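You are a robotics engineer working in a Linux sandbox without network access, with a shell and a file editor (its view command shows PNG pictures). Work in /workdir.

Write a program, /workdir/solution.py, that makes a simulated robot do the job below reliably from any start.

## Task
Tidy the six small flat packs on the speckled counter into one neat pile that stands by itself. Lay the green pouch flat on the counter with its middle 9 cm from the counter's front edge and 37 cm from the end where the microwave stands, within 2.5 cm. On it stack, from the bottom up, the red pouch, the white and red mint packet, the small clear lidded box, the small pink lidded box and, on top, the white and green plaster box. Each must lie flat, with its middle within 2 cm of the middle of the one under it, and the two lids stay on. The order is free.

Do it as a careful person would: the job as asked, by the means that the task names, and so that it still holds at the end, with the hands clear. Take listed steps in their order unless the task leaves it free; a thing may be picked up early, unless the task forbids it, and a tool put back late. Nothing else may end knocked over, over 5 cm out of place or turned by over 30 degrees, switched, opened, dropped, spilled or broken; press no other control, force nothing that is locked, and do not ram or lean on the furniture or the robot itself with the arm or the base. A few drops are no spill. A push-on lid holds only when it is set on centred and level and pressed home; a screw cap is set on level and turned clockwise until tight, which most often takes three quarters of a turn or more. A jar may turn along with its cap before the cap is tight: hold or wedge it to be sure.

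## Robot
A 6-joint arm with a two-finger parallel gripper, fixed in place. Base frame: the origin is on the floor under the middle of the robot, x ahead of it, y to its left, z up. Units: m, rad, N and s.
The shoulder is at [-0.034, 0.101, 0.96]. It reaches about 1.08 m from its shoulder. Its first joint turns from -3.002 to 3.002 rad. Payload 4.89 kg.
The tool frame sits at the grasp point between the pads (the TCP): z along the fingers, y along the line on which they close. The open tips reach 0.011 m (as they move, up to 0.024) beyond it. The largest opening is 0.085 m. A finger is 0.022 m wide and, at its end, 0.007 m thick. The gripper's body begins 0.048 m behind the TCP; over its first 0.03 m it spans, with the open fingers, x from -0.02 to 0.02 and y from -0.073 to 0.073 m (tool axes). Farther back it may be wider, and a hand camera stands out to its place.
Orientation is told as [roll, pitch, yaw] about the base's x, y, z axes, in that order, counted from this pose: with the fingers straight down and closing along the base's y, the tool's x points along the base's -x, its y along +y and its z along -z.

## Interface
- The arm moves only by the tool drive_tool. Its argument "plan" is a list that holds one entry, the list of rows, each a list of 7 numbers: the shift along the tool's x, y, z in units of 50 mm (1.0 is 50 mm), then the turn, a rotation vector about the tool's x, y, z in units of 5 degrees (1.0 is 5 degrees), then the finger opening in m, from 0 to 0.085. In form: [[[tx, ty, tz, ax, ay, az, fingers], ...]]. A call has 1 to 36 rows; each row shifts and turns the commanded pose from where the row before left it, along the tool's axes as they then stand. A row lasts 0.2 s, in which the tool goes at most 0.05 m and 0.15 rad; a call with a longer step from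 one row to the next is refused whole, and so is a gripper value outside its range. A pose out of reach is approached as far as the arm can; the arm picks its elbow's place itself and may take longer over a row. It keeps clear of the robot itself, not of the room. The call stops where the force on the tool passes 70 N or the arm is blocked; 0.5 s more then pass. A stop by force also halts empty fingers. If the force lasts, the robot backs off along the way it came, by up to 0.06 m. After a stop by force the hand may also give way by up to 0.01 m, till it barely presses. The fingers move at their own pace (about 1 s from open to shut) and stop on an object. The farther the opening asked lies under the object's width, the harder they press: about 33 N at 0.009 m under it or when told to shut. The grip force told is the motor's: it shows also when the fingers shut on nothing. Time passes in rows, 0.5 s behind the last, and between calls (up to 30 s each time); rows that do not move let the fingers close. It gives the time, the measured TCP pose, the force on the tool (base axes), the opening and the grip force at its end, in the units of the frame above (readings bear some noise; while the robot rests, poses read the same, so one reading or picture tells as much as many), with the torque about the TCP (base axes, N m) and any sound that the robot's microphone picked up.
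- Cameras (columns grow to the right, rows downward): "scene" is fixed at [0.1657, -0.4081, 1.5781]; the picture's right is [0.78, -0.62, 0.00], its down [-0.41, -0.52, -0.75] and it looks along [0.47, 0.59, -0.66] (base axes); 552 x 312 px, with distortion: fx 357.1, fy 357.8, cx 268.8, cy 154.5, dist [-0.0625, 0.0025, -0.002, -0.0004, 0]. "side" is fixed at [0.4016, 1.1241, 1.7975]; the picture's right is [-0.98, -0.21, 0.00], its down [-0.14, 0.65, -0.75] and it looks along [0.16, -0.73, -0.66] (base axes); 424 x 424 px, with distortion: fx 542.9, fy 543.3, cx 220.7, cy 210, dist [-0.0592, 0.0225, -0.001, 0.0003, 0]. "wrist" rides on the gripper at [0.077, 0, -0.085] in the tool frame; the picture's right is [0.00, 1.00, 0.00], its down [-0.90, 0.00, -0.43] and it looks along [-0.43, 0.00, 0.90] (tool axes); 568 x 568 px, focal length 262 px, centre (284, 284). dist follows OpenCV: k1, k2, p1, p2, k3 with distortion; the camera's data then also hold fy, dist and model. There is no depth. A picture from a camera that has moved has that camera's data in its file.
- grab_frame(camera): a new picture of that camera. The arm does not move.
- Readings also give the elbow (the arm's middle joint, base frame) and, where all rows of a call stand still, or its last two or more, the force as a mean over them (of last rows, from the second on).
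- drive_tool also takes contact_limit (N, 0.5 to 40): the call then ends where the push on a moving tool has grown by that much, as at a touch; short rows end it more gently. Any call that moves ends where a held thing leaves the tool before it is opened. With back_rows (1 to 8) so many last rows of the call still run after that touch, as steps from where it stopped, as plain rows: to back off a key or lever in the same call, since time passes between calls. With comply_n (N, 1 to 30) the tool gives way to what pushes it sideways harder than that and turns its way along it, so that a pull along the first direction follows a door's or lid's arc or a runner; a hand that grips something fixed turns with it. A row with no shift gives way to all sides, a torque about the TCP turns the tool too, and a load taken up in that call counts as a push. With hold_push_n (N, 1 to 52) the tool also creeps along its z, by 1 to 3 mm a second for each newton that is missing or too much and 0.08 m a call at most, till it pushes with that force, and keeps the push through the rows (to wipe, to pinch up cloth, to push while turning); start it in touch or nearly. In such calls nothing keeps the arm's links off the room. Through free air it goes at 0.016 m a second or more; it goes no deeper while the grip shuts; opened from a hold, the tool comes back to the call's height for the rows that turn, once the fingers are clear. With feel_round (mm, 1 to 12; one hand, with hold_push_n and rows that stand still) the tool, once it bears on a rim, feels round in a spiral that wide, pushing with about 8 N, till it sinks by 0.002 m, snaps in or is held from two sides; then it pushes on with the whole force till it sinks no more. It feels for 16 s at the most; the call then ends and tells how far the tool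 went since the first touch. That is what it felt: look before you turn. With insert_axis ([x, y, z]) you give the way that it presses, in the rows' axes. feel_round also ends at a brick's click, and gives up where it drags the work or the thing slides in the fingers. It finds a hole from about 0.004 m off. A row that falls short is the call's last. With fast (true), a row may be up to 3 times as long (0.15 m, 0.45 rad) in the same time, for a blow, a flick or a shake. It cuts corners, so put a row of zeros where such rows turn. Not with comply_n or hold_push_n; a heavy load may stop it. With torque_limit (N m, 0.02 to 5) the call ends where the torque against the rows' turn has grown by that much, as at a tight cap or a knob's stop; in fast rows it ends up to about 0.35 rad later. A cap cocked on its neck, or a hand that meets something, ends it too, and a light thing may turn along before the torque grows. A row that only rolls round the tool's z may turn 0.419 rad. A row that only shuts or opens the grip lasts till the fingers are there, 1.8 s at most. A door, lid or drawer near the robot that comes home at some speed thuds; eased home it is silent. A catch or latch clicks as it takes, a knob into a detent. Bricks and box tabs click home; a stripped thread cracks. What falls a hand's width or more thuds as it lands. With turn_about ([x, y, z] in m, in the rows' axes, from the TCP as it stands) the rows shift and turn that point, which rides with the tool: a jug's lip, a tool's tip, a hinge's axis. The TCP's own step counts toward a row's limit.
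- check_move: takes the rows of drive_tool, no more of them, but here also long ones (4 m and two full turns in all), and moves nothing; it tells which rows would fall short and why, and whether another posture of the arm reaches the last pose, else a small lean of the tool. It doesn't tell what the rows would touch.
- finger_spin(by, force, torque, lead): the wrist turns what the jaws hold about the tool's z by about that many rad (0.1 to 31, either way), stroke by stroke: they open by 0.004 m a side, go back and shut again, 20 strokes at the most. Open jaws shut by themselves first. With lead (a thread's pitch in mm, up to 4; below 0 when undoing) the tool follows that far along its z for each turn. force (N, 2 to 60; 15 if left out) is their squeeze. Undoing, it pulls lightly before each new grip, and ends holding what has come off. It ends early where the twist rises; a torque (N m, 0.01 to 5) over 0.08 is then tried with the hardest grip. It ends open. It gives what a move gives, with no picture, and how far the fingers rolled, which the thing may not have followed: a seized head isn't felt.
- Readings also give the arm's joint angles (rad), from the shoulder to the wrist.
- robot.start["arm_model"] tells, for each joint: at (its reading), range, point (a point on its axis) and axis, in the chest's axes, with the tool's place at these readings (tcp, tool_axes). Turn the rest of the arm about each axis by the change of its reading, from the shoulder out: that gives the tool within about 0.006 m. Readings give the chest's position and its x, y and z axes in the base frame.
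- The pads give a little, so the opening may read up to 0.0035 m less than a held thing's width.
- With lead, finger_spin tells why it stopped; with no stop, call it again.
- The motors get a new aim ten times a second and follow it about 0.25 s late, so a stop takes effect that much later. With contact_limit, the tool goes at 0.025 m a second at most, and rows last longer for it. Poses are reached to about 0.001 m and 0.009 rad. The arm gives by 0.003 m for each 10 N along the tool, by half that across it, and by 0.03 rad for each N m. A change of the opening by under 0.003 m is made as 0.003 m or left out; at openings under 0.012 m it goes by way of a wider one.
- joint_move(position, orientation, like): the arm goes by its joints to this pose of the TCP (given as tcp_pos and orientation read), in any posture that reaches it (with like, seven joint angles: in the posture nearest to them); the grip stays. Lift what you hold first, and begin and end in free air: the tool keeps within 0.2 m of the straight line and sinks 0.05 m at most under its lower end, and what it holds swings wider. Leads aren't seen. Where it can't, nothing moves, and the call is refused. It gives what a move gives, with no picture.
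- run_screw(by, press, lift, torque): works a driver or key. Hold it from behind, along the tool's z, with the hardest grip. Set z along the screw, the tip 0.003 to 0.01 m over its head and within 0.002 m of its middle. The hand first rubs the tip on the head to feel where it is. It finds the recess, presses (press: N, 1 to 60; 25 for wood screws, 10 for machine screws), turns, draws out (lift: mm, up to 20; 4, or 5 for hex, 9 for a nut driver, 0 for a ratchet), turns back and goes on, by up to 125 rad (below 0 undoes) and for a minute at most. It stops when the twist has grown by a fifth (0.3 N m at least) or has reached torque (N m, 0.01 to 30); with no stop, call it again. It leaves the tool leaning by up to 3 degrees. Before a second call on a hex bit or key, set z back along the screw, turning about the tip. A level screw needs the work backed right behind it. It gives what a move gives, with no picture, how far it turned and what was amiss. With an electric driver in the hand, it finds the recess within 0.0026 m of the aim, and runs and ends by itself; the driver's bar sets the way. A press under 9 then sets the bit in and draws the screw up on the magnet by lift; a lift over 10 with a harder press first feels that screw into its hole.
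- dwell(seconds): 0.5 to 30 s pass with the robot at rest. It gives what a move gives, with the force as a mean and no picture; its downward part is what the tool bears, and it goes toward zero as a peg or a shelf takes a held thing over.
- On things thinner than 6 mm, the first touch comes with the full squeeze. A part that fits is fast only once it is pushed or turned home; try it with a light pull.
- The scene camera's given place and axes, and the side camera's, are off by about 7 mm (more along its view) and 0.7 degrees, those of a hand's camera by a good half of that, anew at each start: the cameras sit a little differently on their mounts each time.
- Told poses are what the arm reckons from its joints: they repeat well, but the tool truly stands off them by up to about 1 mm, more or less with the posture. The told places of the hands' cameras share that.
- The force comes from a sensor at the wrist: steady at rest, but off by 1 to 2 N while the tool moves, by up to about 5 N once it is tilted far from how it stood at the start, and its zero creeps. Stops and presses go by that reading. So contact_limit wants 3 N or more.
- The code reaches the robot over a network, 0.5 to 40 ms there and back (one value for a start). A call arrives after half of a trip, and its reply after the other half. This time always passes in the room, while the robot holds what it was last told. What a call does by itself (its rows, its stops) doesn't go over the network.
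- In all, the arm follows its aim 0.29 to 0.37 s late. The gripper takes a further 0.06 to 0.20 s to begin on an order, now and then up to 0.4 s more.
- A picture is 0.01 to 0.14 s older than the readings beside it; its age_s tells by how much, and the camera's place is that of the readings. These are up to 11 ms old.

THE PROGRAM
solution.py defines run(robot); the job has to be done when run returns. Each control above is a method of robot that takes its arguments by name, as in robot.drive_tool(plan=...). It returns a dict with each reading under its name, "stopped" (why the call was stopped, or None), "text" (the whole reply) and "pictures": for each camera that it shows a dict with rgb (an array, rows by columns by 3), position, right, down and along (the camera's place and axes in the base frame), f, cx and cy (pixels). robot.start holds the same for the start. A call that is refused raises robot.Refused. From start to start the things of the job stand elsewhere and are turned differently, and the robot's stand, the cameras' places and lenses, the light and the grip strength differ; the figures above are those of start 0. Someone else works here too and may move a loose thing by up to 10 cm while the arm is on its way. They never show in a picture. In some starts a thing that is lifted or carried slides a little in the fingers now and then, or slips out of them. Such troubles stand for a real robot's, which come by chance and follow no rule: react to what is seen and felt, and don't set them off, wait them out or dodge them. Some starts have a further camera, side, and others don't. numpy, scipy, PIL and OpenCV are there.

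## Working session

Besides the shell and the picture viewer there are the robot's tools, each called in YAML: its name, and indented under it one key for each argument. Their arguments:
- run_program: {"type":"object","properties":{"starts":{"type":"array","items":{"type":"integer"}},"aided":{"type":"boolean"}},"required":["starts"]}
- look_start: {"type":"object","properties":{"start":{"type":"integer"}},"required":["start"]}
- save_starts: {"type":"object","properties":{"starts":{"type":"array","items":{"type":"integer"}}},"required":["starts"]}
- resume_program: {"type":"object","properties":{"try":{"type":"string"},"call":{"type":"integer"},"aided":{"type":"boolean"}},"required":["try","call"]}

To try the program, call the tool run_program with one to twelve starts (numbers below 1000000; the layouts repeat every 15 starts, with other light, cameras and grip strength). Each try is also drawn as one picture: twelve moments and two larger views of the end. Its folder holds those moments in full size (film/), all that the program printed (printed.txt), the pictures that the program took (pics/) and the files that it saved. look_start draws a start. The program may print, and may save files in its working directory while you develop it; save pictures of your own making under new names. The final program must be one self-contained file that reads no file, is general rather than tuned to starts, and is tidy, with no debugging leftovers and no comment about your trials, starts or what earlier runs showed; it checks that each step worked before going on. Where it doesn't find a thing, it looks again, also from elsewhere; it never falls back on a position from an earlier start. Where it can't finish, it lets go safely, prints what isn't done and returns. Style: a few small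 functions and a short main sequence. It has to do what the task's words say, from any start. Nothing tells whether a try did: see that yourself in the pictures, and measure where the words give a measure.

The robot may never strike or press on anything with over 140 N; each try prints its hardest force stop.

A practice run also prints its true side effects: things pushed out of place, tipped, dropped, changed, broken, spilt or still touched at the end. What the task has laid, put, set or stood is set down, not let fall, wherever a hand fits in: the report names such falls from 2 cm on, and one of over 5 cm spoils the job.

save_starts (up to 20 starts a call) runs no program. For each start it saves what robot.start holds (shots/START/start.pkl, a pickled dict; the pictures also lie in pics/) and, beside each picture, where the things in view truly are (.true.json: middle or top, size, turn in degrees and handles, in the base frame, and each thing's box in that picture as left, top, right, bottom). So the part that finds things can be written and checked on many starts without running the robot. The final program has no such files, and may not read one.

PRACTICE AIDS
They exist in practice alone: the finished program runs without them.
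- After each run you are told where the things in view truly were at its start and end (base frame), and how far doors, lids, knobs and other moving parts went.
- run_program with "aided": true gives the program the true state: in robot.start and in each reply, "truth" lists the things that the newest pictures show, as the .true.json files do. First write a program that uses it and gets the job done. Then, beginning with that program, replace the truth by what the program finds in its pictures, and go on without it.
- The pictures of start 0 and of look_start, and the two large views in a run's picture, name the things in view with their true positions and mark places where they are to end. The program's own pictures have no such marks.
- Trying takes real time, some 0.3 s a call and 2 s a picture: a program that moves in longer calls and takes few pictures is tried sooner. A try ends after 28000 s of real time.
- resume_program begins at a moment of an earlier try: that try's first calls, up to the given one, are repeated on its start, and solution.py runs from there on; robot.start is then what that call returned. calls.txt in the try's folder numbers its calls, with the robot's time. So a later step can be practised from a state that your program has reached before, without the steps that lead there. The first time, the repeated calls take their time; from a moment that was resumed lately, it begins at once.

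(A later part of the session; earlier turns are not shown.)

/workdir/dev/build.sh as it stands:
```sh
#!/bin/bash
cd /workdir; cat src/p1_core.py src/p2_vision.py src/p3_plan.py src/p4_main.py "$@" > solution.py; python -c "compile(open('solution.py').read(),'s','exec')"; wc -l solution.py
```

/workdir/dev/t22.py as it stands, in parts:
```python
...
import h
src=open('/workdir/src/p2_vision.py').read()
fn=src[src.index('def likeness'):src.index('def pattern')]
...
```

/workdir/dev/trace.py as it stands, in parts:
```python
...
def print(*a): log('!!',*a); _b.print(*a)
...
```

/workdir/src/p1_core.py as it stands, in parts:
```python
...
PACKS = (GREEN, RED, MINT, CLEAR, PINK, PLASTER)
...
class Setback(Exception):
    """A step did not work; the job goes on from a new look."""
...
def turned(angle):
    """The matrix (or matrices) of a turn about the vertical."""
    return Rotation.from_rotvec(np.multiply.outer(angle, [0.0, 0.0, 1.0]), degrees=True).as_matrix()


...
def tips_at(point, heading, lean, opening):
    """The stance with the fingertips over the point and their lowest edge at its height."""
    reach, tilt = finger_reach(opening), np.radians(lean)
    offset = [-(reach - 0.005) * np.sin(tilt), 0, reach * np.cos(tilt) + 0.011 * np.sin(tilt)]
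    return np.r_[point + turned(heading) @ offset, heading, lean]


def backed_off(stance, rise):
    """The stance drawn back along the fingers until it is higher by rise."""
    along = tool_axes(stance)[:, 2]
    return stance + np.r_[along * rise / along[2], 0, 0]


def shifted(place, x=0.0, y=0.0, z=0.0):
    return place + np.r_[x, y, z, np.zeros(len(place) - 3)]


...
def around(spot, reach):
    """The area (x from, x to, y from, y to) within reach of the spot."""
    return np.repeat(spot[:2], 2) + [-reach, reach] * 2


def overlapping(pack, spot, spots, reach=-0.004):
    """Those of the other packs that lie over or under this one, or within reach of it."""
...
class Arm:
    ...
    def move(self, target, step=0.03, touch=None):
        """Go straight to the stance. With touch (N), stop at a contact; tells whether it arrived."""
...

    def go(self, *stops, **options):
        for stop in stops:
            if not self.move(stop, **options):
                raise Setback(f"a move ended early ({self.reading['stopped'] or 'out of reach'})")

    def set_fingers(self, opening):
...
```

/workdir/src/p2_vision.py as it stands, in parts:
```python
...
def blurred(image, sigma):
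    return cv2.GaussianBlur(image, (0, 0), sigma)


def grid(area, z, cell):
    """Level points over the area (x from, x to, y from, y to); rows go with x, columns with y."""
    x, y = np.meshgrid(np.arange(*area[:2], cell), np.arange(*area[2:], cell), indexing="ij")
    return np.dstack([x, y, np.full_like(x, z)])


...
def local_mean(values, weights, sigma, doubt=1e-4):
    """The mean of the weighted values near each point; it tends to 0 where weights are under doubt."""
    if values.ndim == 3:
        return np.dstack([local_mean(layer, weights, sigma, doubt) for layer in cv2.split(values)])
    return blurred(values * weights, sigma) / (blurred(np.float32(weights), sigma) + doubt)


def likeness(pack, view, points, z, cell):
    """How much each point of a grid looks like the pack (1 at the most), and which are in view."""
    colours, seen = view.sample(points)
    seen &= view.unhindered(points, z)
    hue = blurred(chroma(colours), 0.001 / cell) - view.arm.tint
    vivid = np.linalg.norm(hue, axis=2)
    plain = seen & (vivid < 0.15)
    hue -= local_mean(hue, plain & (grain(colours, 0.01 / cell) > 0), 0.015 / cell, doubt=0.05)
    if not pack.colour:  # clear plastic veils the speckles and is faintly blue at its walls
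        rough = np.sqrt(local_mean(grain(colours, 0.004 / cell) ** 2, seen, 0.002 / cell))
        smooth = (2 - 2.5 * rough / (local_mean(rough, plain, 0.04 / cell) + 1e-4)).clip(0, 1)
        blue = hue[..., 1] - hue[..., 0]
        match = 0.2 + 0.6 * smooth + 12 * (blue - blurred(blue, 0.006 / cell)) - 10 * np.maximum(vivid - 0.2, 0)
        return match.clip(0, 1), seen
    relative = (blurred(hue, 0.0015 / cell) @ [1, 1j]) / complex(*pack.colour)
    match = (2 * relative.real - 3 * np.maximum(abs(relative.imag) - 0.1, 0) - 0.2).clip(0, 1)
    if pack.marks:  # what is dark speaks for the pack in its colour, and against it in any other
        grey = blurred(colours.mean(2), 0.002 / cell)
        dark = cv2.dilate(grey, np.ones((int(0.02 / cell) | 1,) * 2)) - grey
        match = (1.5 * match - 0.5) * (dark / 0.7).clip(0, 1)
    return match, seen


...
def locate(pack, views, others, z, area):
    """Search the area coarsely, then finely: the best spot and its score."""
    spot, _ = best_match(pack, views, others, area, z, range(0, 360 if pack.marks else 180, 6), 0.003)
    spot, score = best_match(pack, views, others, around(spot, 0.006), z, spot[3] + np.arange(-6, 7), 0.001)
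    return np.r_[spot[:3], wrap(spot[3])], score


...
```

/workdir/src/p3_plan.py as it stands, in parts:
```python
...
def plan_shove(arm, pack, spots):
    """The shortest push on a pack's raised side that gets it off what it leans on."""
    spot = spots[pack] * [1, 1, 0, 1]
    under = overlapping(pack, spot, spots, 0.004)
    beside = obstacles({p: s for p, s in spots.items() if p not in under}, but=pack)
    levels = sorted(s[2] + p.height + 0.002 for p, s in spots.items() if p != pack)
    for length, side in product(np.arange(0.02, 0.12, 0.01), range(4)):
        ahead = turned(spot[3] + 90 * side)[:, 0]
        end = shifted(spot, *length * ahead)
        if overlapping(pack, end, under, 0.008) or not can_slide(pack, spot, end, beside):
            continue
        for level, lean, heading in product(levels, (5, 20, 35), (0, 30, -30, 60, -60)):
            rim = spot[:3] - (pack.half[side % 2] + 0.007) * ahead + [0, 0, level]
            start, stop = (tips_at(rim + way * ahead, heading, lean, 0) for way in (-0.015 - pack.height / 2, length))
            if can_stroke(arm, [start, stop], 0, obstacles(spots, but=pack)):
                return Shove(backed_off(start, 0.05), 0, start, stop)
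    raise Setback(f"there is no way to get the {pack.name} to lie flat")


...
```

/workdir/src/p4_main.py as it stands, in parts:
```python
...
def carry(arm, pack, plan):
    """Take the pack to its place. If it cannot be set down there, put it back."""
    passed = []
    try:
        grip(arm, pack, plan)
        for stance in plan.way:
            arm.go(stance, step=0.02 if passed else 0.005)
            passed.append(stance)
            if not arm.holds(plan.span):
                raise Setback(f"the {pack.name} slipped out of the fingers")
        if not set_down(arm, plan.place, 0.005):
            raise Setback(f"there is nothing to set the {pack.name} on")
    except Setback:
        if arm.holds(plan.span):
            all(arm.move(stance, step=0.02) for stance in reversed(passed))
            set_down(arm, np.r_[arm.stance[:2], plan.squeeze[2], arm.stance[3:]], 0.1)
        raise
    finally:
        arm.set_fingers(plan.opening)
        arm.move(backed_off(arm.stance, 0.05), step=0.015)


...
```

```bash
cd /workdir; python - <<'E'
p='src/p2_vision.py'; s=open(p).read()
a="""        blue = hue[..., 1] - hue[..., 0]
        match = 0.2 + 0.6 * smooth + 12 * (blue - blurred(blue, 0.006 / cell)) - 10 * np.maximum(vivid - 0.2, 0)
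"""
b="""        blue = hue[..., 1] - hue[..., 0]
        blue -= local_mean(blue, plain, 0.006 / cell)
        match = 0.2 + 0.6 * smooth + 12 * blue - 10 * np.maximum(vivid - 0.2, 0)
"""
assert a in s; open(p,'w').write(s.replace(a,b))
E
sed -n 1,30p runs/019_start0/log.txt | cut -c1-200; grep -l "no pack under" runs/*/log.txt runs/*/printed.txt; echo; grep -h -B2 "held thing left" runs/01[1-9]*/log.txt | grep -v "!!" | cut -c1-170
```

```text
   4.4 edges True [-15.   -6.8   1.7] 0.23
   8.4 edges True [ 1.  -5.6  1.7] 0.23
  29.4 edges True [ 0.4 -0.4 -0.1] 0.06
  43.9 stock 4 
          green pouch  [  0.121  -0.088   0.    -90.   ] [0.85] err -2 -0 1 0 
          red pouch    [  0.114  -0.242   0.    -90.   ] [0.97] err -0 1 1 0 
          mint packet  [ 0.057 -0.489  0.     1.   ] [1.0] err -0 1 0 1 
          clear box    [ 0.081 -0.67   0.     0.   ] [0.64] err 0 -0 -0 0 
          pink box     [ 0.081 -0.8    0.     0.   ] [0.98] err 0 -0 -0 0 
          plaster box  [  0.202  -0.588   0.    -44.   ] [0.8] err -0 -1 0 1
  43.9 plan green pouch Slide [ 0.1096 -0.088   0.0782  0.     10.    ] 0.05499999999999999 [-0.03  0.    0.    0.    0.  ]
  56.8 closer [  0.121  -0.088   0.    -90.   ] [0.69, 0.69]  err -2 -0 1 0
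  56.8 plan green pouch Slide [ 0.1096 -0.088   0.0782  0.     10.    ] 0.05499999999999999 [-0.03  0.    0.    0.    0.  ]
  70.5 !! Looking again: there is no pack under the fingers
  87.3 stock 4 
          green pouch  [  0.059  -0.087   0.    -90.   ] [0.75, -0.1, -0.22, -0.22, -0.05, 0.05] err -2 -1 1 0
  87.3 plan green pouch Carry [  0.059   -0.0809   0.0763 -90.       5.    ] 0.085 0.075
 104.7 closer [  0.061  -0.085   0.    -90.   ] [0.67, 0.67]  err 0 1 1 0
 104.7 plan green pouch Carry [  0.061   -0.0789   0.0763 -90.       5.    ] 0.085 0.075
 114.7 gripped 0.0648 7.0 [-0.6, 0.3, 0.5]
 132.0 set down True [-0.2  0.   0.3] [-2.0, 0.2, 3.3] 0.0648
 152.7 stock 4
 152.7 plan red pouch Carry [  0.113   -0.2359   0.0763 -90.       5.    ] 0.085 0.075
 175.8 closer [  0.115  -0.241   0.    -90.   ] [0.88, 0.88]  err 1 2 1 0
 175.8 plan red pouch Slide [ 0.1036 -0.241   0.0782  0.     10.    ] 0.05499999999999999 [-0.03  0.    0.    0.    0.  ]
 194.6 slid True
 210.4 stock 4 
          red pouch    [  0.085  -0.242   0.    -90.   ] [0.95, -0.09, -0.22, -0.22, 0.14, 0.42] err -0 1 1 0
 210.4 plan red pouch Carry [  0.085   -0.2359   0.0763 -90.       5.    ] 0.085 0.075
 230.9 closer [  0.086  -0.241   0.    -90.   ] [0.88, 0.88]  err 1 2 1 0
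runs/019_start0/log.txt
runs/019_start0/printed.txt

   at grip [ 0.     -0.0005  0.0002  0.      0.    ] [-0.4, -0.3, 0.2]
   gripped 0.0706 4.1 [-0.6, -0.4, -0.2]
SETBACK a move ended early (stopped in row 4: the held thing left the tool; the commanded pose is now the measured one) t: 63.6 [  0.0557  -0.0503   0.0344 -90.       5. 
--
   at grip [-0.0004 -0.0002 -0.0001  0.      0.    ] [-0.3, 0.3, 0.1]
   gripped 0.0628 12.2 [-0.4, 0.2, 2.1]
SETBACK a move ended early (stopped in row 2: the held thing left the tool; the commanded pose is now the measured one) t: 110.1 [  0.0961  -0.0788   0.0236 -90.       5.
--
   in hand [  1.2   0.3 -20.1] 0.0 0.0679 4.0
    leg 2 204.9 0.0679 3.7
SETBACK a move ended early (stopped in row 3: the held thing left the tool; the commanded pose is now the measured one) t: 206.3 [ 0.0661 -0.2401  0.0352 -0.      5.    ]
--
   in hand [  0.7  -0.1 -21. ] 0.0 0.0599 17.4
    leg 1 155.5 0.0599 18.0
SETBACK a move ended early (stopped in row 3: the held thing left the tool; the commanded pose is now the measured one) t: 157.0 [ 0.0802 -0.4997  0.0646 -0.      5.    ]
--
   in hand [  1.6  -0.  -20.3] 0.0 0.0675 4.2
    leg 1 149.4 0.0675 4.1
SETBACK a move ended early (stopped in row 9: the held thing left the tool; the commanded pose is now the measured one) t: 151.7 [  0.0812  -0.2026   0.0347 -38.002    4.
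--
   in hand [  0.6  -0.1 -19.2] -0.0 0.0675 3.6
    leg 2 196.2 0.0675 4.0
SETBACK a move ended early (stopped in row 2: the held thing left the tool; the commanded pose is now the measured one) t: 197.5 [ 0.0805 -0.2402  0.0345 -0.      5.    ]
--
    leg 0 165.7 0.0601 16.1
   in hand [  3.4  -0.7 -22.5] 0.0 0.0601 16.2
SETBACK a move ended early (stopped in row 2: the held thing left the tool; the commanded pose is now the measured one) t: 167.5 [ 0.0788 -0.4872  0.052  -0.     15.    ]
--
 219.8 plan red pouch Carry [  0.084   -0.2359   0.0763 -90.       5.    ] 0.085 0.075
 229.9 gripped 0.068 3.6 [-0.8, 0.4, -0.2]
 236.0    stopped stopped in row 15: the held thing left the tool; the commanded pose is [  0.0829  -0.2416   0.0408 -90.       5.    ] [-0.9, 1.0, 0.3]
--
 500.4 plan plaster box Carry [ 0.1978 -0.5904  0.0783 46.      5.    ] 0.085 0.075
 510.6 gripped 0.0745 10.8 [-0.3, 0.2, 0.2]
 514.0    stopped stopped in row 6: the held thing left the tool; the commanded pose is  [ 0.0894 -0.5858  0.0344 46.      5.    ] [-0.3, 0.5, -0.7]
--
 168.1 plan red pouch Carry [ 0.096  -0.2315  0.0778 90.     15.    ] 0.085 0.075
 177.7 gripped 0.0675 4.1 [0.4, 1.6, 1.4]
 181.7    stopped stopped in row 8: the held thing left the tool; the commanded pose is  [ 0.0879 -0.2145  0.0354 90.     15.    ] [1.2, 0.6, 0.3]
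--
  67.0 closer [  0.067  -0.051   0.    -90.   ] [0.67, 0.67]  err 1 1 1 0
  67.0 plan green pouch Carry [  0.067   -0.0449   0.0763 -90.       5.    ] 0.085 0.075
  77.0    stopped stopped in row 1: the held thing left the tool; the commanded pose is  [  0.067   -0.0499   0.0195 -90.       5.    ] [-0.4, -0.3, 0.1]
--
 131.8 plan red pouch Carry [  0.08    -0.1909   0.0763 -90.       5.    ] 0.085 0.075
 142.0 gripped 0.0675 4.7 [-0.3, 0.1, 1.9]
 151.8    stopped stopped in row 5: the held thing left the tool; the commanded pose is  [ 0.0856 -0.3272  0.0406 -0.      5.    ] [-1.1, 0.6, -0.5]
--
 209.2 closer [ 0.089 -0.117  0.     5.   ] [0.5, 0.5]  err 1 4 -7 5 TILT 9.0 BAD
 209.2 plan green pouch Slide [ 0.0776 -0.117   0.0782  0.     10.    ] 0.05499999999999999 [0.   0.03 0.   0.   0.  ]
 225.0    stopped stopped in row 2: the held thing left the tool; the commanded pose is  [ 0.078  -0.087   0.0772 -0.     10.    ] [-0.2, 0.9, 0.1]
--
 107.6 closer [  0.091  -0.092   0.    -90.   ] [0.73, 0.73]  err 2 1 1 0
 107.6 plan green pouch Carry [  0.091   -0.0859   0.0763 -90.       5.    ] 0.085 0.075
 117.9    stopped stopped in row 1: the held thing left the tool; the commanded pose is  [  0.0915  -0.0904   0.0206 -90.       5.    ] [-0.6, 0.7, 2.5]
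--
  66.6 closer [  0.067  -0.051   0.    -90.   ] [0.67, 0.67]  err 1 0 0 -0
  66.6 plan green pouch Carry [  0.067   -0.0449   0.0763 -90.       5.    ] 0.085 0.075
  75.9    stopped stopped in row 1: the held thing left the tool; the commanded pose is  [  0.0673  -0.0498   0.0191 -90.       5.    ] [-0.8, -0.6, -0.9]
--
 182.1 closer [  0.08   -0.197   0.    -90.   ] [0.89, 0.89]  err 1 1 0 -0
 182.1 plan red pouch Carry [  0.08    -0.1909   0.0763 -90.       5.    ] 0.085 0.075
 193.2    stopped stopped in row 1: the held thing left the tool; the commanded pose is  [  0.0798  -0.1959   0.0189 -90.       5.    ] [-1.0, 0.1, 1.7]
--
 228.9 plan green pouch Carry [ 0.0529 -0.1069  0.0763 -1.      5.    ] 0.085 0.075
 238.9 gripped 0.068 4.4 [0.3, 0.4, 1.6]
 244.1    stopped stopped in row 7: the held thing left the tool; the commanded pose is  [ 0.0571 -0.2398  0.0332 -0.      5.    ] [-0.4, 1.1, 0.0]
--
 160.5 closer [ 0.089 -0.219  0.007  0.   ] [0.69, 0.69]  err -1 0 0 -0
 160.5 plan green pouch Carry [ 0.0829 -0.219   0.0833  0.      5.    ] 0.085 0.075
 170.2    stopped stopped in row 1: the held thing left the tool; the commanded pose is  [ 0.088  -0.2196  0.0258  0.      5.    ] [0.3, -0.3, 0.5]
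 171.6    stopped stopped in row 1: the held thing left the tool; the commanded pose is  [ 0.088  -0.2196  0.0266  0.      5.    ] [0.0, -0.3, 0.0]
--
 229.3 closer [  0.098  -0.228   0.    -90.   ] [0.89, 0.89]  err 1 1 0 -0
 229.3 plan red pouch Carry [  0.098   -0.2219   0.0763 -90.       5.    ] 0.085 0.075
 241.8    stopped stopped in row 1: the held thing left the tool; the commanded pose is  [  0.0979  -0.2271   0.0193 -90.       5.    ] [-0.8, 0.3, 1.1]
 243.6    stopped stopped in row 1: the held thing left the tool; the commanded pose is  [  0.0978  -0.227    0.0198 -90.       5.    ] [-0.3, 0.2, 2.5]
 243.6 gripped 0.0694 4.7 [-0.3, 0.2, 2.5]
 245.0    stopped stopped in row 3: the held thing left the tool; the commanded pose is  [  0.0978  -0.2267   0.0342 -90.       5.    ] [0.2, -0.2, -0.7]
--
 342.2 closer [ 0.091 -0.344  0.007  0.   ] [0.91, 0.91]  err -0 1 0 -0
 342.2 plan red pouch Carry [ 0.0849 -0.344   0.0833  0.      5.    ] 0.085 0.075
 352.0    stopped stopped in row 1: the held thing left the tool; the commanded pose is  [ 0.0903 -0.3437  0.0263  0.      5.    ] [-0.7, -0.2, 0.3]
--
  64.9 closer [  0.067  -0.052   0.    -90.   ] [0.68, 0.68]  err 1 0 0 0
  64.9 plan green pouch Carry [  0.067   -0.0459   0.0763 -90.       5.    ] 0.085 0.075
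  77.5    stopped stopped in row 1: the held thing left the tool; the commanded pose is  [  0.0668  -0.0509   0.0204 -90.       5.    ] [-0.4, 0.1, 1.5]
  80.8    stopped stopped in row 1: the held thing left the tool; the commanded pose is  [  0.067   -0.0508   0.0211 -90.       5.    ] [-0.8, 0.0, 0.5]
--
 120.6 plan green pouch Carry [  0.067   -0.0479   0.0763 -90.       5.    ] 0.085 0.075
 139.6 gripped 0.0679 4.3 [-0.4, 0.3, -0.7]
 148.0    stopped stopped in row 9: the held thing left the tool; the commanded pose is  [ 0.0659 -0.2129  0.0344 -0.      5.    ] [-0.4, 0.3, -0.1]
--
 181.0 closer [ 0.064 -0.163  0.007  1.   ] [0.73, 0.73]  err -1 1 0 0
 181.0 plan green pouch Carry [ 0.0579 -0.1631  0.0833  1.      5.    ] 0.085 0.075
 190.3    stopped stopped in row 1: the held thing left the tool; the commanded pose is  [ 0.0624 -0.1623  0.0259  1.      5.    ] [-0.6, 0.1, -0.6]
 193.7    stopped stopped in row 1: the held thing left the tool; the commanded pose is  [ 0.0623 -0.1623  0.0263  1.      5.    ] [-1.0, -0.1, 0.5]
 197.8 gripped 0.0679 3.5 [-1.3, -0.4, -0.2]
 203.5    stopped stopped in row 1: the held thing left the tool; the commanded pose is  [ 0.0626 -0.24    0.041  -0.      5.    ] [-0.8, 0.6, -0.3]
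--
 287.0 closer [ 0.065 -0.244  0.007 -1.   ] [0.72, 0.72]  err -0 -1 0 0
 287.0 plan green pouch Carry [ 0.0589 -0.2439  0.0833 -1.      5.    ] 0.085 0.075
 297.0    stopped stopped in row 1: the held thing left the tool; the commanded pose is  [ 0.0641 -0.2437  0.0251 -1.      5.    ] [-1.0, -0.4, -0.1]
--
1348.4 plan plaster box Carry [  0.2068  -0.6122   0.0826 -16.       5.    ] 0.08 0.06
1358.9 gripped 0.0597 11.1 [-0.9, -0.8, 0.7]
1363.4    stopped stopped in row 7: the held thing left the tool; the commanded pose is  [  0.0888  -0.6138   0.0393 -16.       5.    ] [-0.8, -0.9, 1.9]
--
1393.9 plan plaster box Carry [ 0.1026 -0.616   0.0826 -9.      5.    ] 0.08 0.06
1403.9 gripped 0.0597 11.2 [-1.3, -0.9, 0.8]
1409.1    stopped stopped in row 6: the held thing left the tool; the commanded pose is  [ 0.0887 -0.5008  0.0386 -0.      5.    ] [-1.1, -1.5, 2.4]
--
  74.4      squeeze 0.0698 0.0 0.1 
  75.3      wait 0.0663 11.7 2.4 
  76.1    stopped stopped in row 1: the held thing left the tool; the commanded pose is  [  0.0667  -0.0505   0.0182 -90.       5.    ] [-0.7, -0.3, -0.1]
  76.1      wait 0.0698 2.5 -0.1 STOP
  77.7      wait 0.0694 0.0 0.4 
  79.5    stopped stopped in row 1: the held thing left the tool; the commanded pose is  [  0.0663  -0.0506   0.0185 -90.       5.    ] [-0.3, 0.2, -0.4]
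  79.5      wait 0.0706 11.8 -0.4 STOP
  81.0    stopped stopped in row 4: the held thing left the tool; the commanded pose is  [  0.067   -0.0499   0.0344 -90.       5.    ] [0.1, -0.2, -0.2]
--
 174.8 plan red pouch Carry [  0.086   -0.1979   0.0763 -90.       5.    ] 0.085 0.075
 184.3 gripped 0.0648 8.5 [0.0, -0.3, 2.2]
 188.0    stopped stopped in row 7: the held thing left the tool; the commanded pose is  [  0.0861  -0.203    0.0352 -90.       5.    ] [0.1, -0.6, -0.1]
```

```bash
cd /workdir; sed -n 25,62p runs/019_start0/calls.txt | cut -c1-260
```

```text
25 32.2 s drive_tool
26 33.1 s drive_tool
27 33.1 s grab_frame
28 35.2 s drive_tool
29 36.1 s drive_tool
30 36.1 s grab_frame
31 39.8 s drive_tool
32 40.7 s drive_tool
33 40.7 s grab_frame
34 43.0 s drive_tool
35 43.9 s drive_tool
36 43.9 s grab_frame
37 56.0 s drive_tool
38 56.8 s drive_tool
39 56.9 s grab_frame
40 58.3 s drive_tool
41 60.7 s drive_tool
42 61.5 s drive_tool
43 62.4 s drive_tool
44 63.3 s drive_tool
45 64.2 s drive_tool
46 65.0 s drive_tool
47 65.9 s drive_tool
48 66.8 s drive_tool
49 67.7 s drive_tool
50 68.5 s drive_tool
51 69.4 s drive_tool
52 70.5 s drive_tool
53 75.8 s drive_tool
54 76.7 s drive_tool
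55 76.7 s grab_frame
56 78.6 s drive_tool
57 79.5 s drive_tool
58 79.5 s grab_frame
59 83.2 s drive_tool
60 84.1 s drive_tool
61 84.1 s grab_frame
62 86.4 s drive_tool
```

```bash
cd /workdir; grep -H "no longer\|did not get hold\|nothing to set\|was moved\|moved" runs/01[1-9]*/printed.txt | sed 's/printed.txt//' | cut -c1-150 | uniq -c | head -40; ls runs/019_start0
```

```text
     24 runs/014_start4/:Looking again: the red pouch is no longer where it was
      1 runs/016_start0/:Looking again: the green pouch is no longer where it was
      1 runs/016_start4/:Looking again: the fingers did not get hold of the green pouch
      8 runs/016_start4/:Looking again: the clear box is no longer where it was
     28 runs/016_start8/:Looking again: the clear box is no longer where it was
      3 runs/018_start0/:Looking again: the fingers did not get hold of the clear box
      1 runs/018_start0/:Looking again: the clear box is no longer where it was
     10 runs/018_start0/:Looking again: the fingers did not get hold of the pink box
     18 runs/018_start5/:Looking again: the clear box is no longer where it was
      4 runs/018_start8/:Looking again: the fingers did not get hold of the clear box
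      3 runs/018_start8/:Looking again: the clear box is no longer where it was
      1 runs/018_start8/:Looking again: the fingers did not get hold of the clear box
      8 runs/018_start8/:Looking again: the clear box is no longer where it was
      1 runs/019_start5/:Looking again: the green pouch is no longer where it was
     18 runs/019_start5/:Looking again: the fingers did not get hold of the pink box
calls.txt
film
film.png
log.txt
pics
printed.txt
shots.pkl
solution.py
```

```bash
cd /workdir; dev/build.sh; awk 'length>112{print FILENAME":"FNR": "length": "$0}' src/*.py; python -m pyflakes solution.py 2>&1 | head
```

```text
891 solution.py
src/p1_core.py:80: 126:             [[0.05, y, 0.17, heading, 25] for y, heading in ((-0.8, 30), (-0.62, -30), (-0.47, 30), (-0.27, -30), (-0.1, 0))]]
src/p2_vision.py:86: 113:     levels = [grid((0, 2 * drop, -drop, drop), -drop, drop / 100) + place for drop in np.arange(0.2, 0.6, 0.005)]
src/p2_vision.py:148: 114:         fit = least_squares(misfit, np.r_[arm.mount, arm.origin[2]], loss="cauchy", f_scale=spread, x_scale=0.001)
src/p2_vision.py:217: 113:         scores = cv2.matchTemplate(shown, np.float32(np.dstack([expected, expected ** 2, within])), cv2.TM_CCORR)
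src/p3_plan.py:119: 118:             start, stop = (tips_at(rim + way * ahead, heading, lean, 0) for way in (-0.015 - pack.height / 2, length))
src/p3_plan.py:129: 119:         s[2] + p.height > spot[2] - 0.001 and (abs((spot - s)[:3] @ turned(s[3])) < p.half + pack.height / 4)[:2].all()
src/p4_main.py:53: 119:     return list(dropwhile(lambda p: p in spots and np.linalg.norm((spots[p] - p.goal)[:3] * [1, 1, 3]) < 0.008, PACKS))
src/p4_main.py:76: 116:     (near, score), (_, best) = (locate(pack, views, spots, spot[2], around(spot, reach)) for reach in (0.008, 0.11))
src/p4_main.py:95: 122:         if not all(arm.move(stance, touch=6) for stance in (backed_off(plan.start, 0.008), shifted(plan.start, z=0.003))):
python3.13: No module named pyflakes
```

```bash
cd /workdir; python - <<'E'
def sub(p,*pairs):
    s=open(p).read()
    for a,b in pairs:
        assert s.count(a)==1,a
        s=s.replace(a,b)
    open(p,'w').write(s)
sub('src/p1_core.py',
("""            [[0.05, y, 0.17, heading, 25] for y, heading in ((-0.8, 30), (-0.62, -30), (-0.47, 30), (-0.27, -30), (-0.1, 0))]]
""","""            [[0.05, y, 0.17, heading, 25]
             for y, heading in ((-0.8, 30), (-0.62, -30), (-0.47, 30), (-0.27, -30), (-0.1, 0))]]
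"""),
("""    def go(self, *stops, **options):
        for stop in stops:
            if not self.move(stop, **options):
                raise Setback(f"a move ended early ({self.reading['stopped'] or 'out of reach'})")
""","""    def follow(self, *stops, **options):
        \"\"\"Go from stop to stop for as long as each is reached; tells whether all were.\"\"\"
        return all(self.move(stop, **options) for stop in stops)

    def go(self, *stops, **options):
        if not self.follow(*stops, **options):
            raise Setback(f"a move ended early ({self.reading['stopped'] or 'out of reach'})")
"""))
sub('src/p2_vision.py',
("""    levels = [grid((0, 2 * drop, -drop, drop), -drop, drop / 100) + place for drop in np.arange(0.2, 0.6, 0.005)]
""","""    drops = np.arange(0.2, 0.6, 0.005)
    levels = [place + grid((0, 2 * drop, -drop, drop), -drop, drop / 100) for drop in drops]
"""),
("""        fit = least_squares(misfit, np.r_[arm.mount, arm.origin[2]], loss="cauchy", f_scale=spread, x_scale=0.001)
""","""        guess = np.r_[arm.mount, arm.origin[2]]
        fit = least_squares(misfit, guess, loss="cauchy", f_scale=spread, x_scale=0.001)
"""),
("""        scores = cv2.matchTemplate(shown, np.float32(np.dstack([expected, expected ** 2, within])), cv2.TM_CCORR)
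        _, score, _, (column, row) = cv2.minMaxLoc(scores / (expected ** 2).sum())
""","""        template = np.float32(np.dstack([expected, expected ** 2, within]) / (expected ** 2).sum())
        _, score, _, (column, row) = cv2.minMaxLoc(cv2.matchTemplate(shown, template, cv2.TM_CCORR))
"""))
sub('src/p3_plan.py',
("""            start, stop = (tips_at(rim + way * ahead, heading, lean, 0) for way in (-0.015 - pack.height / 2, length))
""","""            start = tips_at(rim - (0.015 + pack.height / 2) * ahead, heading, lean, 0)
            stop = tips_at(rim + length * ahead, heading, lean, 0)
"""),
("""    spot = spots[pack]
    return spot[2] == 0 or any(
        s[2] + p.height > spot[2] - 0.001 and (abs((spot - s)[:3] @ turned(s[3])) < p.half + pack.height / 4)[:2].all()
        for p, s in overlapping(pack, spot, spots).items())
""","""    spot = spots[pack]
    bearers = [(p, s) for p, s in overlapping(pack, spot, spots).items() if s[2] + p.height > spot[2] - 0.001]
    return spot[2] == 0 or any((abs((spot - s)[:3] @ turned(s[3])) < p.half + pack.height / 4)[:2].all()
                               for p, s in bearers)
"""))
sub('src/p4_main.py',
("""    return list(dropwhile(lambda p: p in spots and np.linalg.norm((spots[p] - p.goal)[:3] * [1, 1, 3]) < 0.008, PACKS))
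""","""    def in_place(pack):
        return pack in spots and np.linalg.norm((spots[pack] - pack.goal)[:3] * [1, 1, 3]) < 0.008

    return list(dropwhile(in_place, PACKS))
"""),
("""    (near, score), (_, best) = (locate(pack, views, spots, spot[2], around(spot, reach)) for reach in (0.008, 0.11))
""","""    near, score = locate(pack, views, spots, spot[2], around(spot, 0.008))
    _, best = locate(pack, views, spots, spot[2], around(spot, 0.11))
"""),
("""        if not all(arm.move(stance, touch=6) for stance in (backed_off(plan.start, 0.008), shifted(plan.start, z=0.003))):
""","""        if not arm.follow(backed_off(plan.start, 0.008), shifted(plan.start, z=0.003), touch=6):
"""),
("""            all(arm.move(stance, step=0.02) for stance in reversed(passed))
""","""            arm.follow(*reversed(passed), step=0.02)
"""))
E
dev/build.sh; python - <<'E'
import ast
t=ast.parse(open('/workdir/solution.py').read())
names={n.id for n in ast.walk(t) if isinstance(n,ast.Name) and isinstance(n.ctx,ast.Load)}|{n.attr for n in ast.walk(t) if isinstance(n,ast.Attribute)}
for n in ast.walk(t):
    if isinstance(n,(ast.FunctionDef,ast.ClassDef)) and n.name not in names: print('unused',n.name)
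    if isinstance(n,(ast.Import,ast.ImportFrom)):
        for a in n.names:
            if (a.asname or a.name) not in names: print('unused import',a.name)
for n in t.body:
    if isinstance(n,ast.Assign) and n.targets[0].id not in names: print('unused const',n.targets[0].id)
E
dev/build.sh dev/trace.py
```

```text
902 solution.py
unused run
unused __init__
unused __init__
971 solution.py
```

run_program:
  starts: [100,101,102,103,104,105,106,107,108,109,110,111]
  aided: false

```text
start 100: the program ran to its end; ended at 514 s after 341 calls; force stops 0; side effects: none; picture: runs/020_start100/film.png
truly, at the start (base frame, m): kelp pouch middle [0.48, 0.72, 0.853], turned 180.0 degrees; kitchen counter top [0.488, -0.4, 0.85], turned -90.0 degrees; chilli pouch middle [0.515, 0.59, 0.853], turned 180.0 degrees; mint packet middle [0.498, 0.253, 0.854], turned 90.0 degrees; food box middle [0.47, 0.13, 0.864], turned 180.0 degrees; food box middle [0.47, 0.0, 0.861], turned 180.0 degrees; food box lid middle [0.47, 0.13, 0.882], turned 180.0 degrees; plaster box middle [0.65, 0.237, 0.859], turned -28.0 degrees; food box lid middle [0.47, 0.0, 0.876], turned 180.0 degrees; microwave time dial middle [0.571, 0.341, 1.007], turned to -0.0 degrees (shut 0.0, open 330.0); microwave start button middle [0.58, 0.319, 0.899], slid to -0.0 (shut 0.0, open 0.002); microwave stop button middle [0.58, 0.363, 0.899], slid to -0.0 (shut 0.0, open 0.002); air fryer temperature dial middle [0.666, 0.105, 1.08], turned to 0.0 degrees (shut 0.0, open 270.0); air fryer timer dial middle [0.666, 0.015, 1.08], turned to 0.0 degrees (shut 0.0, open 270.0); air fryer basket middle [0.735, 0.06, 0.938], slid to 0.0 (shut 0.0, open 0.195); microwave door middle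 [0.596, 0.586, 1.001], turned to 0.0 degrees (shut 0.0, open 100.0)
truly, at the end (base frame, m): kelp pouch middle [0.481, 0.43, 0.853], turned 90.0 degrees; kitchen counter top [0.488, -0.4, 0.85], turned -90.0 degrees; chilli pouch middle [0.48, 0.43, 0.86], turned 90.0 degrees; mint packet middle [0.478, 0.43, 0.868], turned 91.0 degrees; food box middle [0.478, 0.43, 0.886], turned 180.0 degrees; food box middle [0.48, 0.43, 0.919], turned 180.0 degrees; food box lid middle [0.478, 0.43, 0.904], turned 180.0 degrees; plaster box middle [0.479, 0.43, 0.947], turned -91.0 degrees; food box lid middle [0.48, 0.43, 0.934], turned 180.0 degrees; microwave time dial middle [0.571, 0.341, 1.007], turned to -0.0 degrees (shut 0.0, open 330.0); microwave stop button middle [0.58, 0.363, 0.899], slid to -0.0 (shut 0.0, open 0.002); microwave door middle [0.596, 0.586, 1.001], turned to 0.0 degrees (shut 0.0, open 100.0); microwave start button middle [0.58, 0.319, 0.899], slid to -0.0 (shut 0.0, open 0.002); counter second drawer middle [0.595, 0.35, 0.724], slid to 0.0 (shut 0.0, open 0.37); microwave turntable middle [0.777, 0.577, 0.898], turned to 0.0 degrees (shut 0.0, open 90.0); air fryer temperature dial middle [0.666, 0.105, 1.08], turned to 0.0 degrees (shut 0.0, open 270.0)
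truly, parts that move: microwave time dial turns from 0 (shut) to 330 (open) degrees: -0 at the start, -0 to -0 on the way, -0 at the end; microwave start button slides from 0 (shut) to 2 (open) mm: -0 at the start, -0 to -0 on the way, -0 at the end; microwave stop button slides from 0 (shut) to 2 (open) mm: -0 at the start, -0 to -0 on the way, -0 at the end; air fryer temperature dial turns from 0 (shut) to 270 (open) degrees: 0 at the start, 0 to 0 on the way, 0 at the end; air fryer timer dial turns from 0 (shut) to 270 (open) degrees: 0 at the start, 0 to 0 on the way, 0 at the end; air fryer basket slides from 0 (shut) to 195 (open) mm: 0 at the start, 0 to 0 on the way, 0 at the end; microwave door turns from 0 (shut) to 100 (open) degrees: 0 at the start, 0 to 0 on the way, 0 at the end; counter second drawer slides from 0 (shut) to 370 (open) mm: 0 at the start, 0 to 0 on the way, 0 at the end
The pile is complete.

start 101: the program ran to its end; ended at 426 s after 285 calls; force stops 0; side effects: none; picture: runs/020_start101/film.png
truly, at the start (base frame, m): kelp pouch middle [0.662, 0.553, 0.853], turned 180.0 degrees; chilli pouch middle [0.646, 0.417, 0.853], turned 180.0 degrees; mint packet middle [0.645, 0.099, 0.854], turned 90.0 degrees; food box middle [0.67, -0.07, 0.864], turned 180.0 degrees; food box middle [0.67, -0.2, 0.861], turned 180.0 degrees; food box lid middle [0.67, -0.07, 0.882], turned 180.0 degrees; plaster box middle [0.805, 0.024, 0.859], turned -74.0 degrees; food box lid middle [0.67, -0.2, 0.876], turned 180.0 degrees
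truly, at the end (base frame, m): kelp pouch middle [0.682, 0.234, 0.853], turned 90.0 degrees; chilli pouch middle [0.68, 0.232, 0.86], turned 91.0 degrees; mint packet middle [0.68, 0.231, 0.868], turned 90.0 degrees; food box middle [0.681, 0.231, 0.886], turned -179.0 degrees; food box middle [0.68, 0.231, 0.919], turned -180.0 degrees; food box lid middle [0.681, 0.231, 0.904], turned -179.0 degrees; plaster box middle [0.679, 0.231, 0.947], turned -90.0 degrees; food box lid middle [0.68, 0.231, 0.934], turned -180.0 degrees; microwave time dial middle [0.771, 0.141, 1.007], turned to -0.0 degrees (shut 0.0, open 330.0); microwave stop button middle [0.78, 0.163, 0.899], slid to -0.0 (shut 0.0, open 0.002); microwave door middle [0.796, 0.386, 1.001], turned to 0.0 degrees (shut 0.0, open 100.0); microwave start button middle [0.78, 0.119, 0.899], slid to -0.0 (shut 0.0, open 0.002); counter second drawer middle [0.795, 0.15, 0.724], slid to 0.0 (shut 0.0, open 0.37); microwave turntable middle [0.977, 0.377, 0.898], turned to 0.0 degrees (shut 0.0, open 90.0); air fryer temperature dial middle [0.866, -0.095, 1.08], turned to 0.0 degrees (shut 0.0, open 270.0); counter first drawer middle [0.795, 0.45, 0.724], slid to 0.0 (shut 0.0, open 0.37)
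truly, parts that move: microwave door turns from 0 (shut) to 100 (open) degrees: 0 at the start, 0 to 0 on the way, 0 at the end; microwave time dial turns from 0 (shut) to 330 (open) degrees: -0 at the start, -0 to -0 on the way, -0 at the end; microwave stop button slides from 0 (shut) to 2 (open) mm: -0 at the start, -0 to -0 on the way, -0 at the end; microwave turntable turns from 0 (shut) to 90 (open) degrees: 0 at the start, 0 to 0 on the way, 0 at the end; counter first drawer slides from 0 (shut) to 370 (open) mm: 0 at the start, 0 to 0 on the way, 0 at the end; microwave start button slides from 0 (shut) to 2 (open) mm: -0 at the start, -0 to -0 on the way, -0 at the end; kimchi fridge dial turns from 0 (shut) to 90 (open) degrees: 0 at the start, 0 to 0 on the way, 0 at the end; counter second drawer slides from 0 (shut) to 370 (open) mm: 0 at the start, 0 to 0 on the way, 0 at the end
Looking again: the mint packet is no longer where it was
The pile is complete.

start 102: the program ran to its end; ended at 544 s after 339 calls; force stops 0; side effects: none; picture: runs/020_start102/film.png
truly, at the start (base frame, m): kelp pouch middle [0.75, 0.553, 0.853], turned -180.0 degrees; kitchen counter top [0.688, -0.6, 0.85], turned -90.0 degrees; chilli pouch middle [0.716, 0.397, 0.853], turned -180.0 degrees; mint packet middle [0.628, 0.127, 0.854], turned 90.0 degrees; food box middle [0.67, -0.07, 0.864], turned -180.0 degrees; food box middle [0.67, -0.2, 0.861], turned -180.0 degrees; food box lid middle [0.67, -0.07, 0.882], turned -180.0 degrees; plaster box middle [0.8, -0.014, 0.859], turned 143.0 degrees; food box lid middle [0.67, -0.2, 0.876], turned -180.0 degrees; microwave door middle [0.796, 0.386, 1.001], turned to 0.0 degrees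 (shut 0.0, open 100.0); microwave time dial middle [0.771, 0.142, 1.007], turned to -0.0 degrees (shut 0.0, open 330.0); microwave stop button middle [0.78, 0.164, 0.899], slid to -0.0 (shut 0.0, open 0.002); microwave start button middle [0.78, 0.12, 0.899], slid to -0.0 (shut 0.0, open 0.002)
truly, at the end (base frame, m): kelp pouch middle [0.676, 0.23, 0.853], turned -90.0 degrees; kitchen counter top [0.688, -0.6, 0.85], turned -90.0 degrees; chilli pouch middle [0.679, 0.231, 0.86], turned 90.0 degrees; mint packet middle [0.679, 0.23, 0.868], turned 91.0 degrees; food box middle [0.679, 0.231, 0.886], turned -179.0 degrees; food box middle [0.679, 0.23, 0.919], turned -180.0 degrees; food box lid middle [0.679, 0.231, 0.904], turned -179.0 degrees; plaster box middle [0.681, 0.231, 0.947], turned 89.0 degrees; food box lid middle [0.679, 0.23, 0.934], turned -180.0 degrees; microwave time dial middle [0.771, 0.142, 1.007], turned to -0.0 degrees (shut 0.0, open 330.0); microwave stop button middle [0.78, 0.164, 0.899], slid to -0.0 (shut 0.0, open 0.002); microwave door middle [0.796, 0.386, 1.001], turned to 0.0 degrees (shut 0.0, open 100.0); microwave start button middle [0.78, 0.12, 0.899], slid to -0.0 (shut 0.0, open 0.002); counter second drawer middle [0.795, 0.15, 0.724], slid to 0.0 (shut 0.0, open 0.37); microwave turntable middle [0.976, 0.378, 0.898], turned to 0.0 degrees (shut 0.0, open 90.0); air fryer temperature dial middle [0.866, -0.095, 1.08], turned to 0.0 degrees (shut 0.0, open 270.0)
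truly, parts that move: microwave door turns from 0 (shut) to 100 (open) degrees: 0 at the start, 0 to 0 on the way, 0 at the end; microwave time dial turns from 0 (shut) to 330 (open) degrees: -0 at the start, -0 to -0 on the way, -0 at the end; microwave stop button slides from 0 (shut) to 2 (open) mm: -0 at the start, -0 to -0 on the way, -0 at the end; microwave start button slides from 0 (shut) to 2 (open) mm: -0 at the start, -0 to -0 on the way, -0 at the end; microwave turntable turns from 0 (shut) to 90 (open) degrees: 0 at the start, 0 to 0 on the way, 0 at the end; counter first drawer slides from 0 (shut) to 370 (open) mm: 0 at the start, 0 to 0 on the way, 0 at the end; kimchi fridge dial turns from 0 (shut) to 90 (open) degrees: 0 at the start, 0 to 0 on the way, 0 at the end; counter second drawer slides from 0 (shut) to 370 (open) mm: 0 at the start, 0 to 0 on the way, 0 at the end
The pile is complete.

start 103: the program ran to its end; ended at 483 s after 314 calls; force stops 0; side effects: none; picture: runs/020_start103/film.png
truly, at the start (base frame, m): kelp pouch middle [0.697, 0.475, 0.853], turned -180.0 degrees; kitchen counter top [0.688, -0.65, 0.85], turned -90.0 degrees; chilli pouch middle [0.679, 0.342, 0.853], turned -180.0 degrees; mint packet middle [0.636, 0.018, 0.854], turned 90.0 degrees; food box middle [0.67, -0.12, 0.864], turned -180.0 degrees; food box middle [0.67, -0.25, 0.861], turned -180.0 degrees; food box lid middle [0.67, -0.12, 0.882], turned -180.0 degrees; plaster box middle [0.829, -0.021, 0.859], turned 180.0 degrees; food box lid middle [0.67, -0.25, 0.876], turned -180.0 degrees; toaster cancel button middle [0.653, -0.405, 0.888], slid to -0.0 (shut 0.0, open 0.002); toaster browning dial middle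 [0.65, -0.465, 0.888], turned to 100.0 degrees (shut 0.0, open 250.0); air fryer temperature dial middle [0.866, -0.145, 1.08], turned to 0.0 degrees (shut 0.0, open 270.0); air fryer timer dial middle [0.866, -0.235, 1.08], turned to 0.0 degrees (shut 0.0, open 270.0); toaster lever middle [0.759, -0.435, 0.976], slid to -0.0 (shut 0.0, open 0.076); microwave time dial middle [0.771, 0.092, 1.007], turned to -0.0 degrees (shut 0.0, open 330.0); toaster middle [0.79, -0.435, 0.945], turned -90.0 degrees
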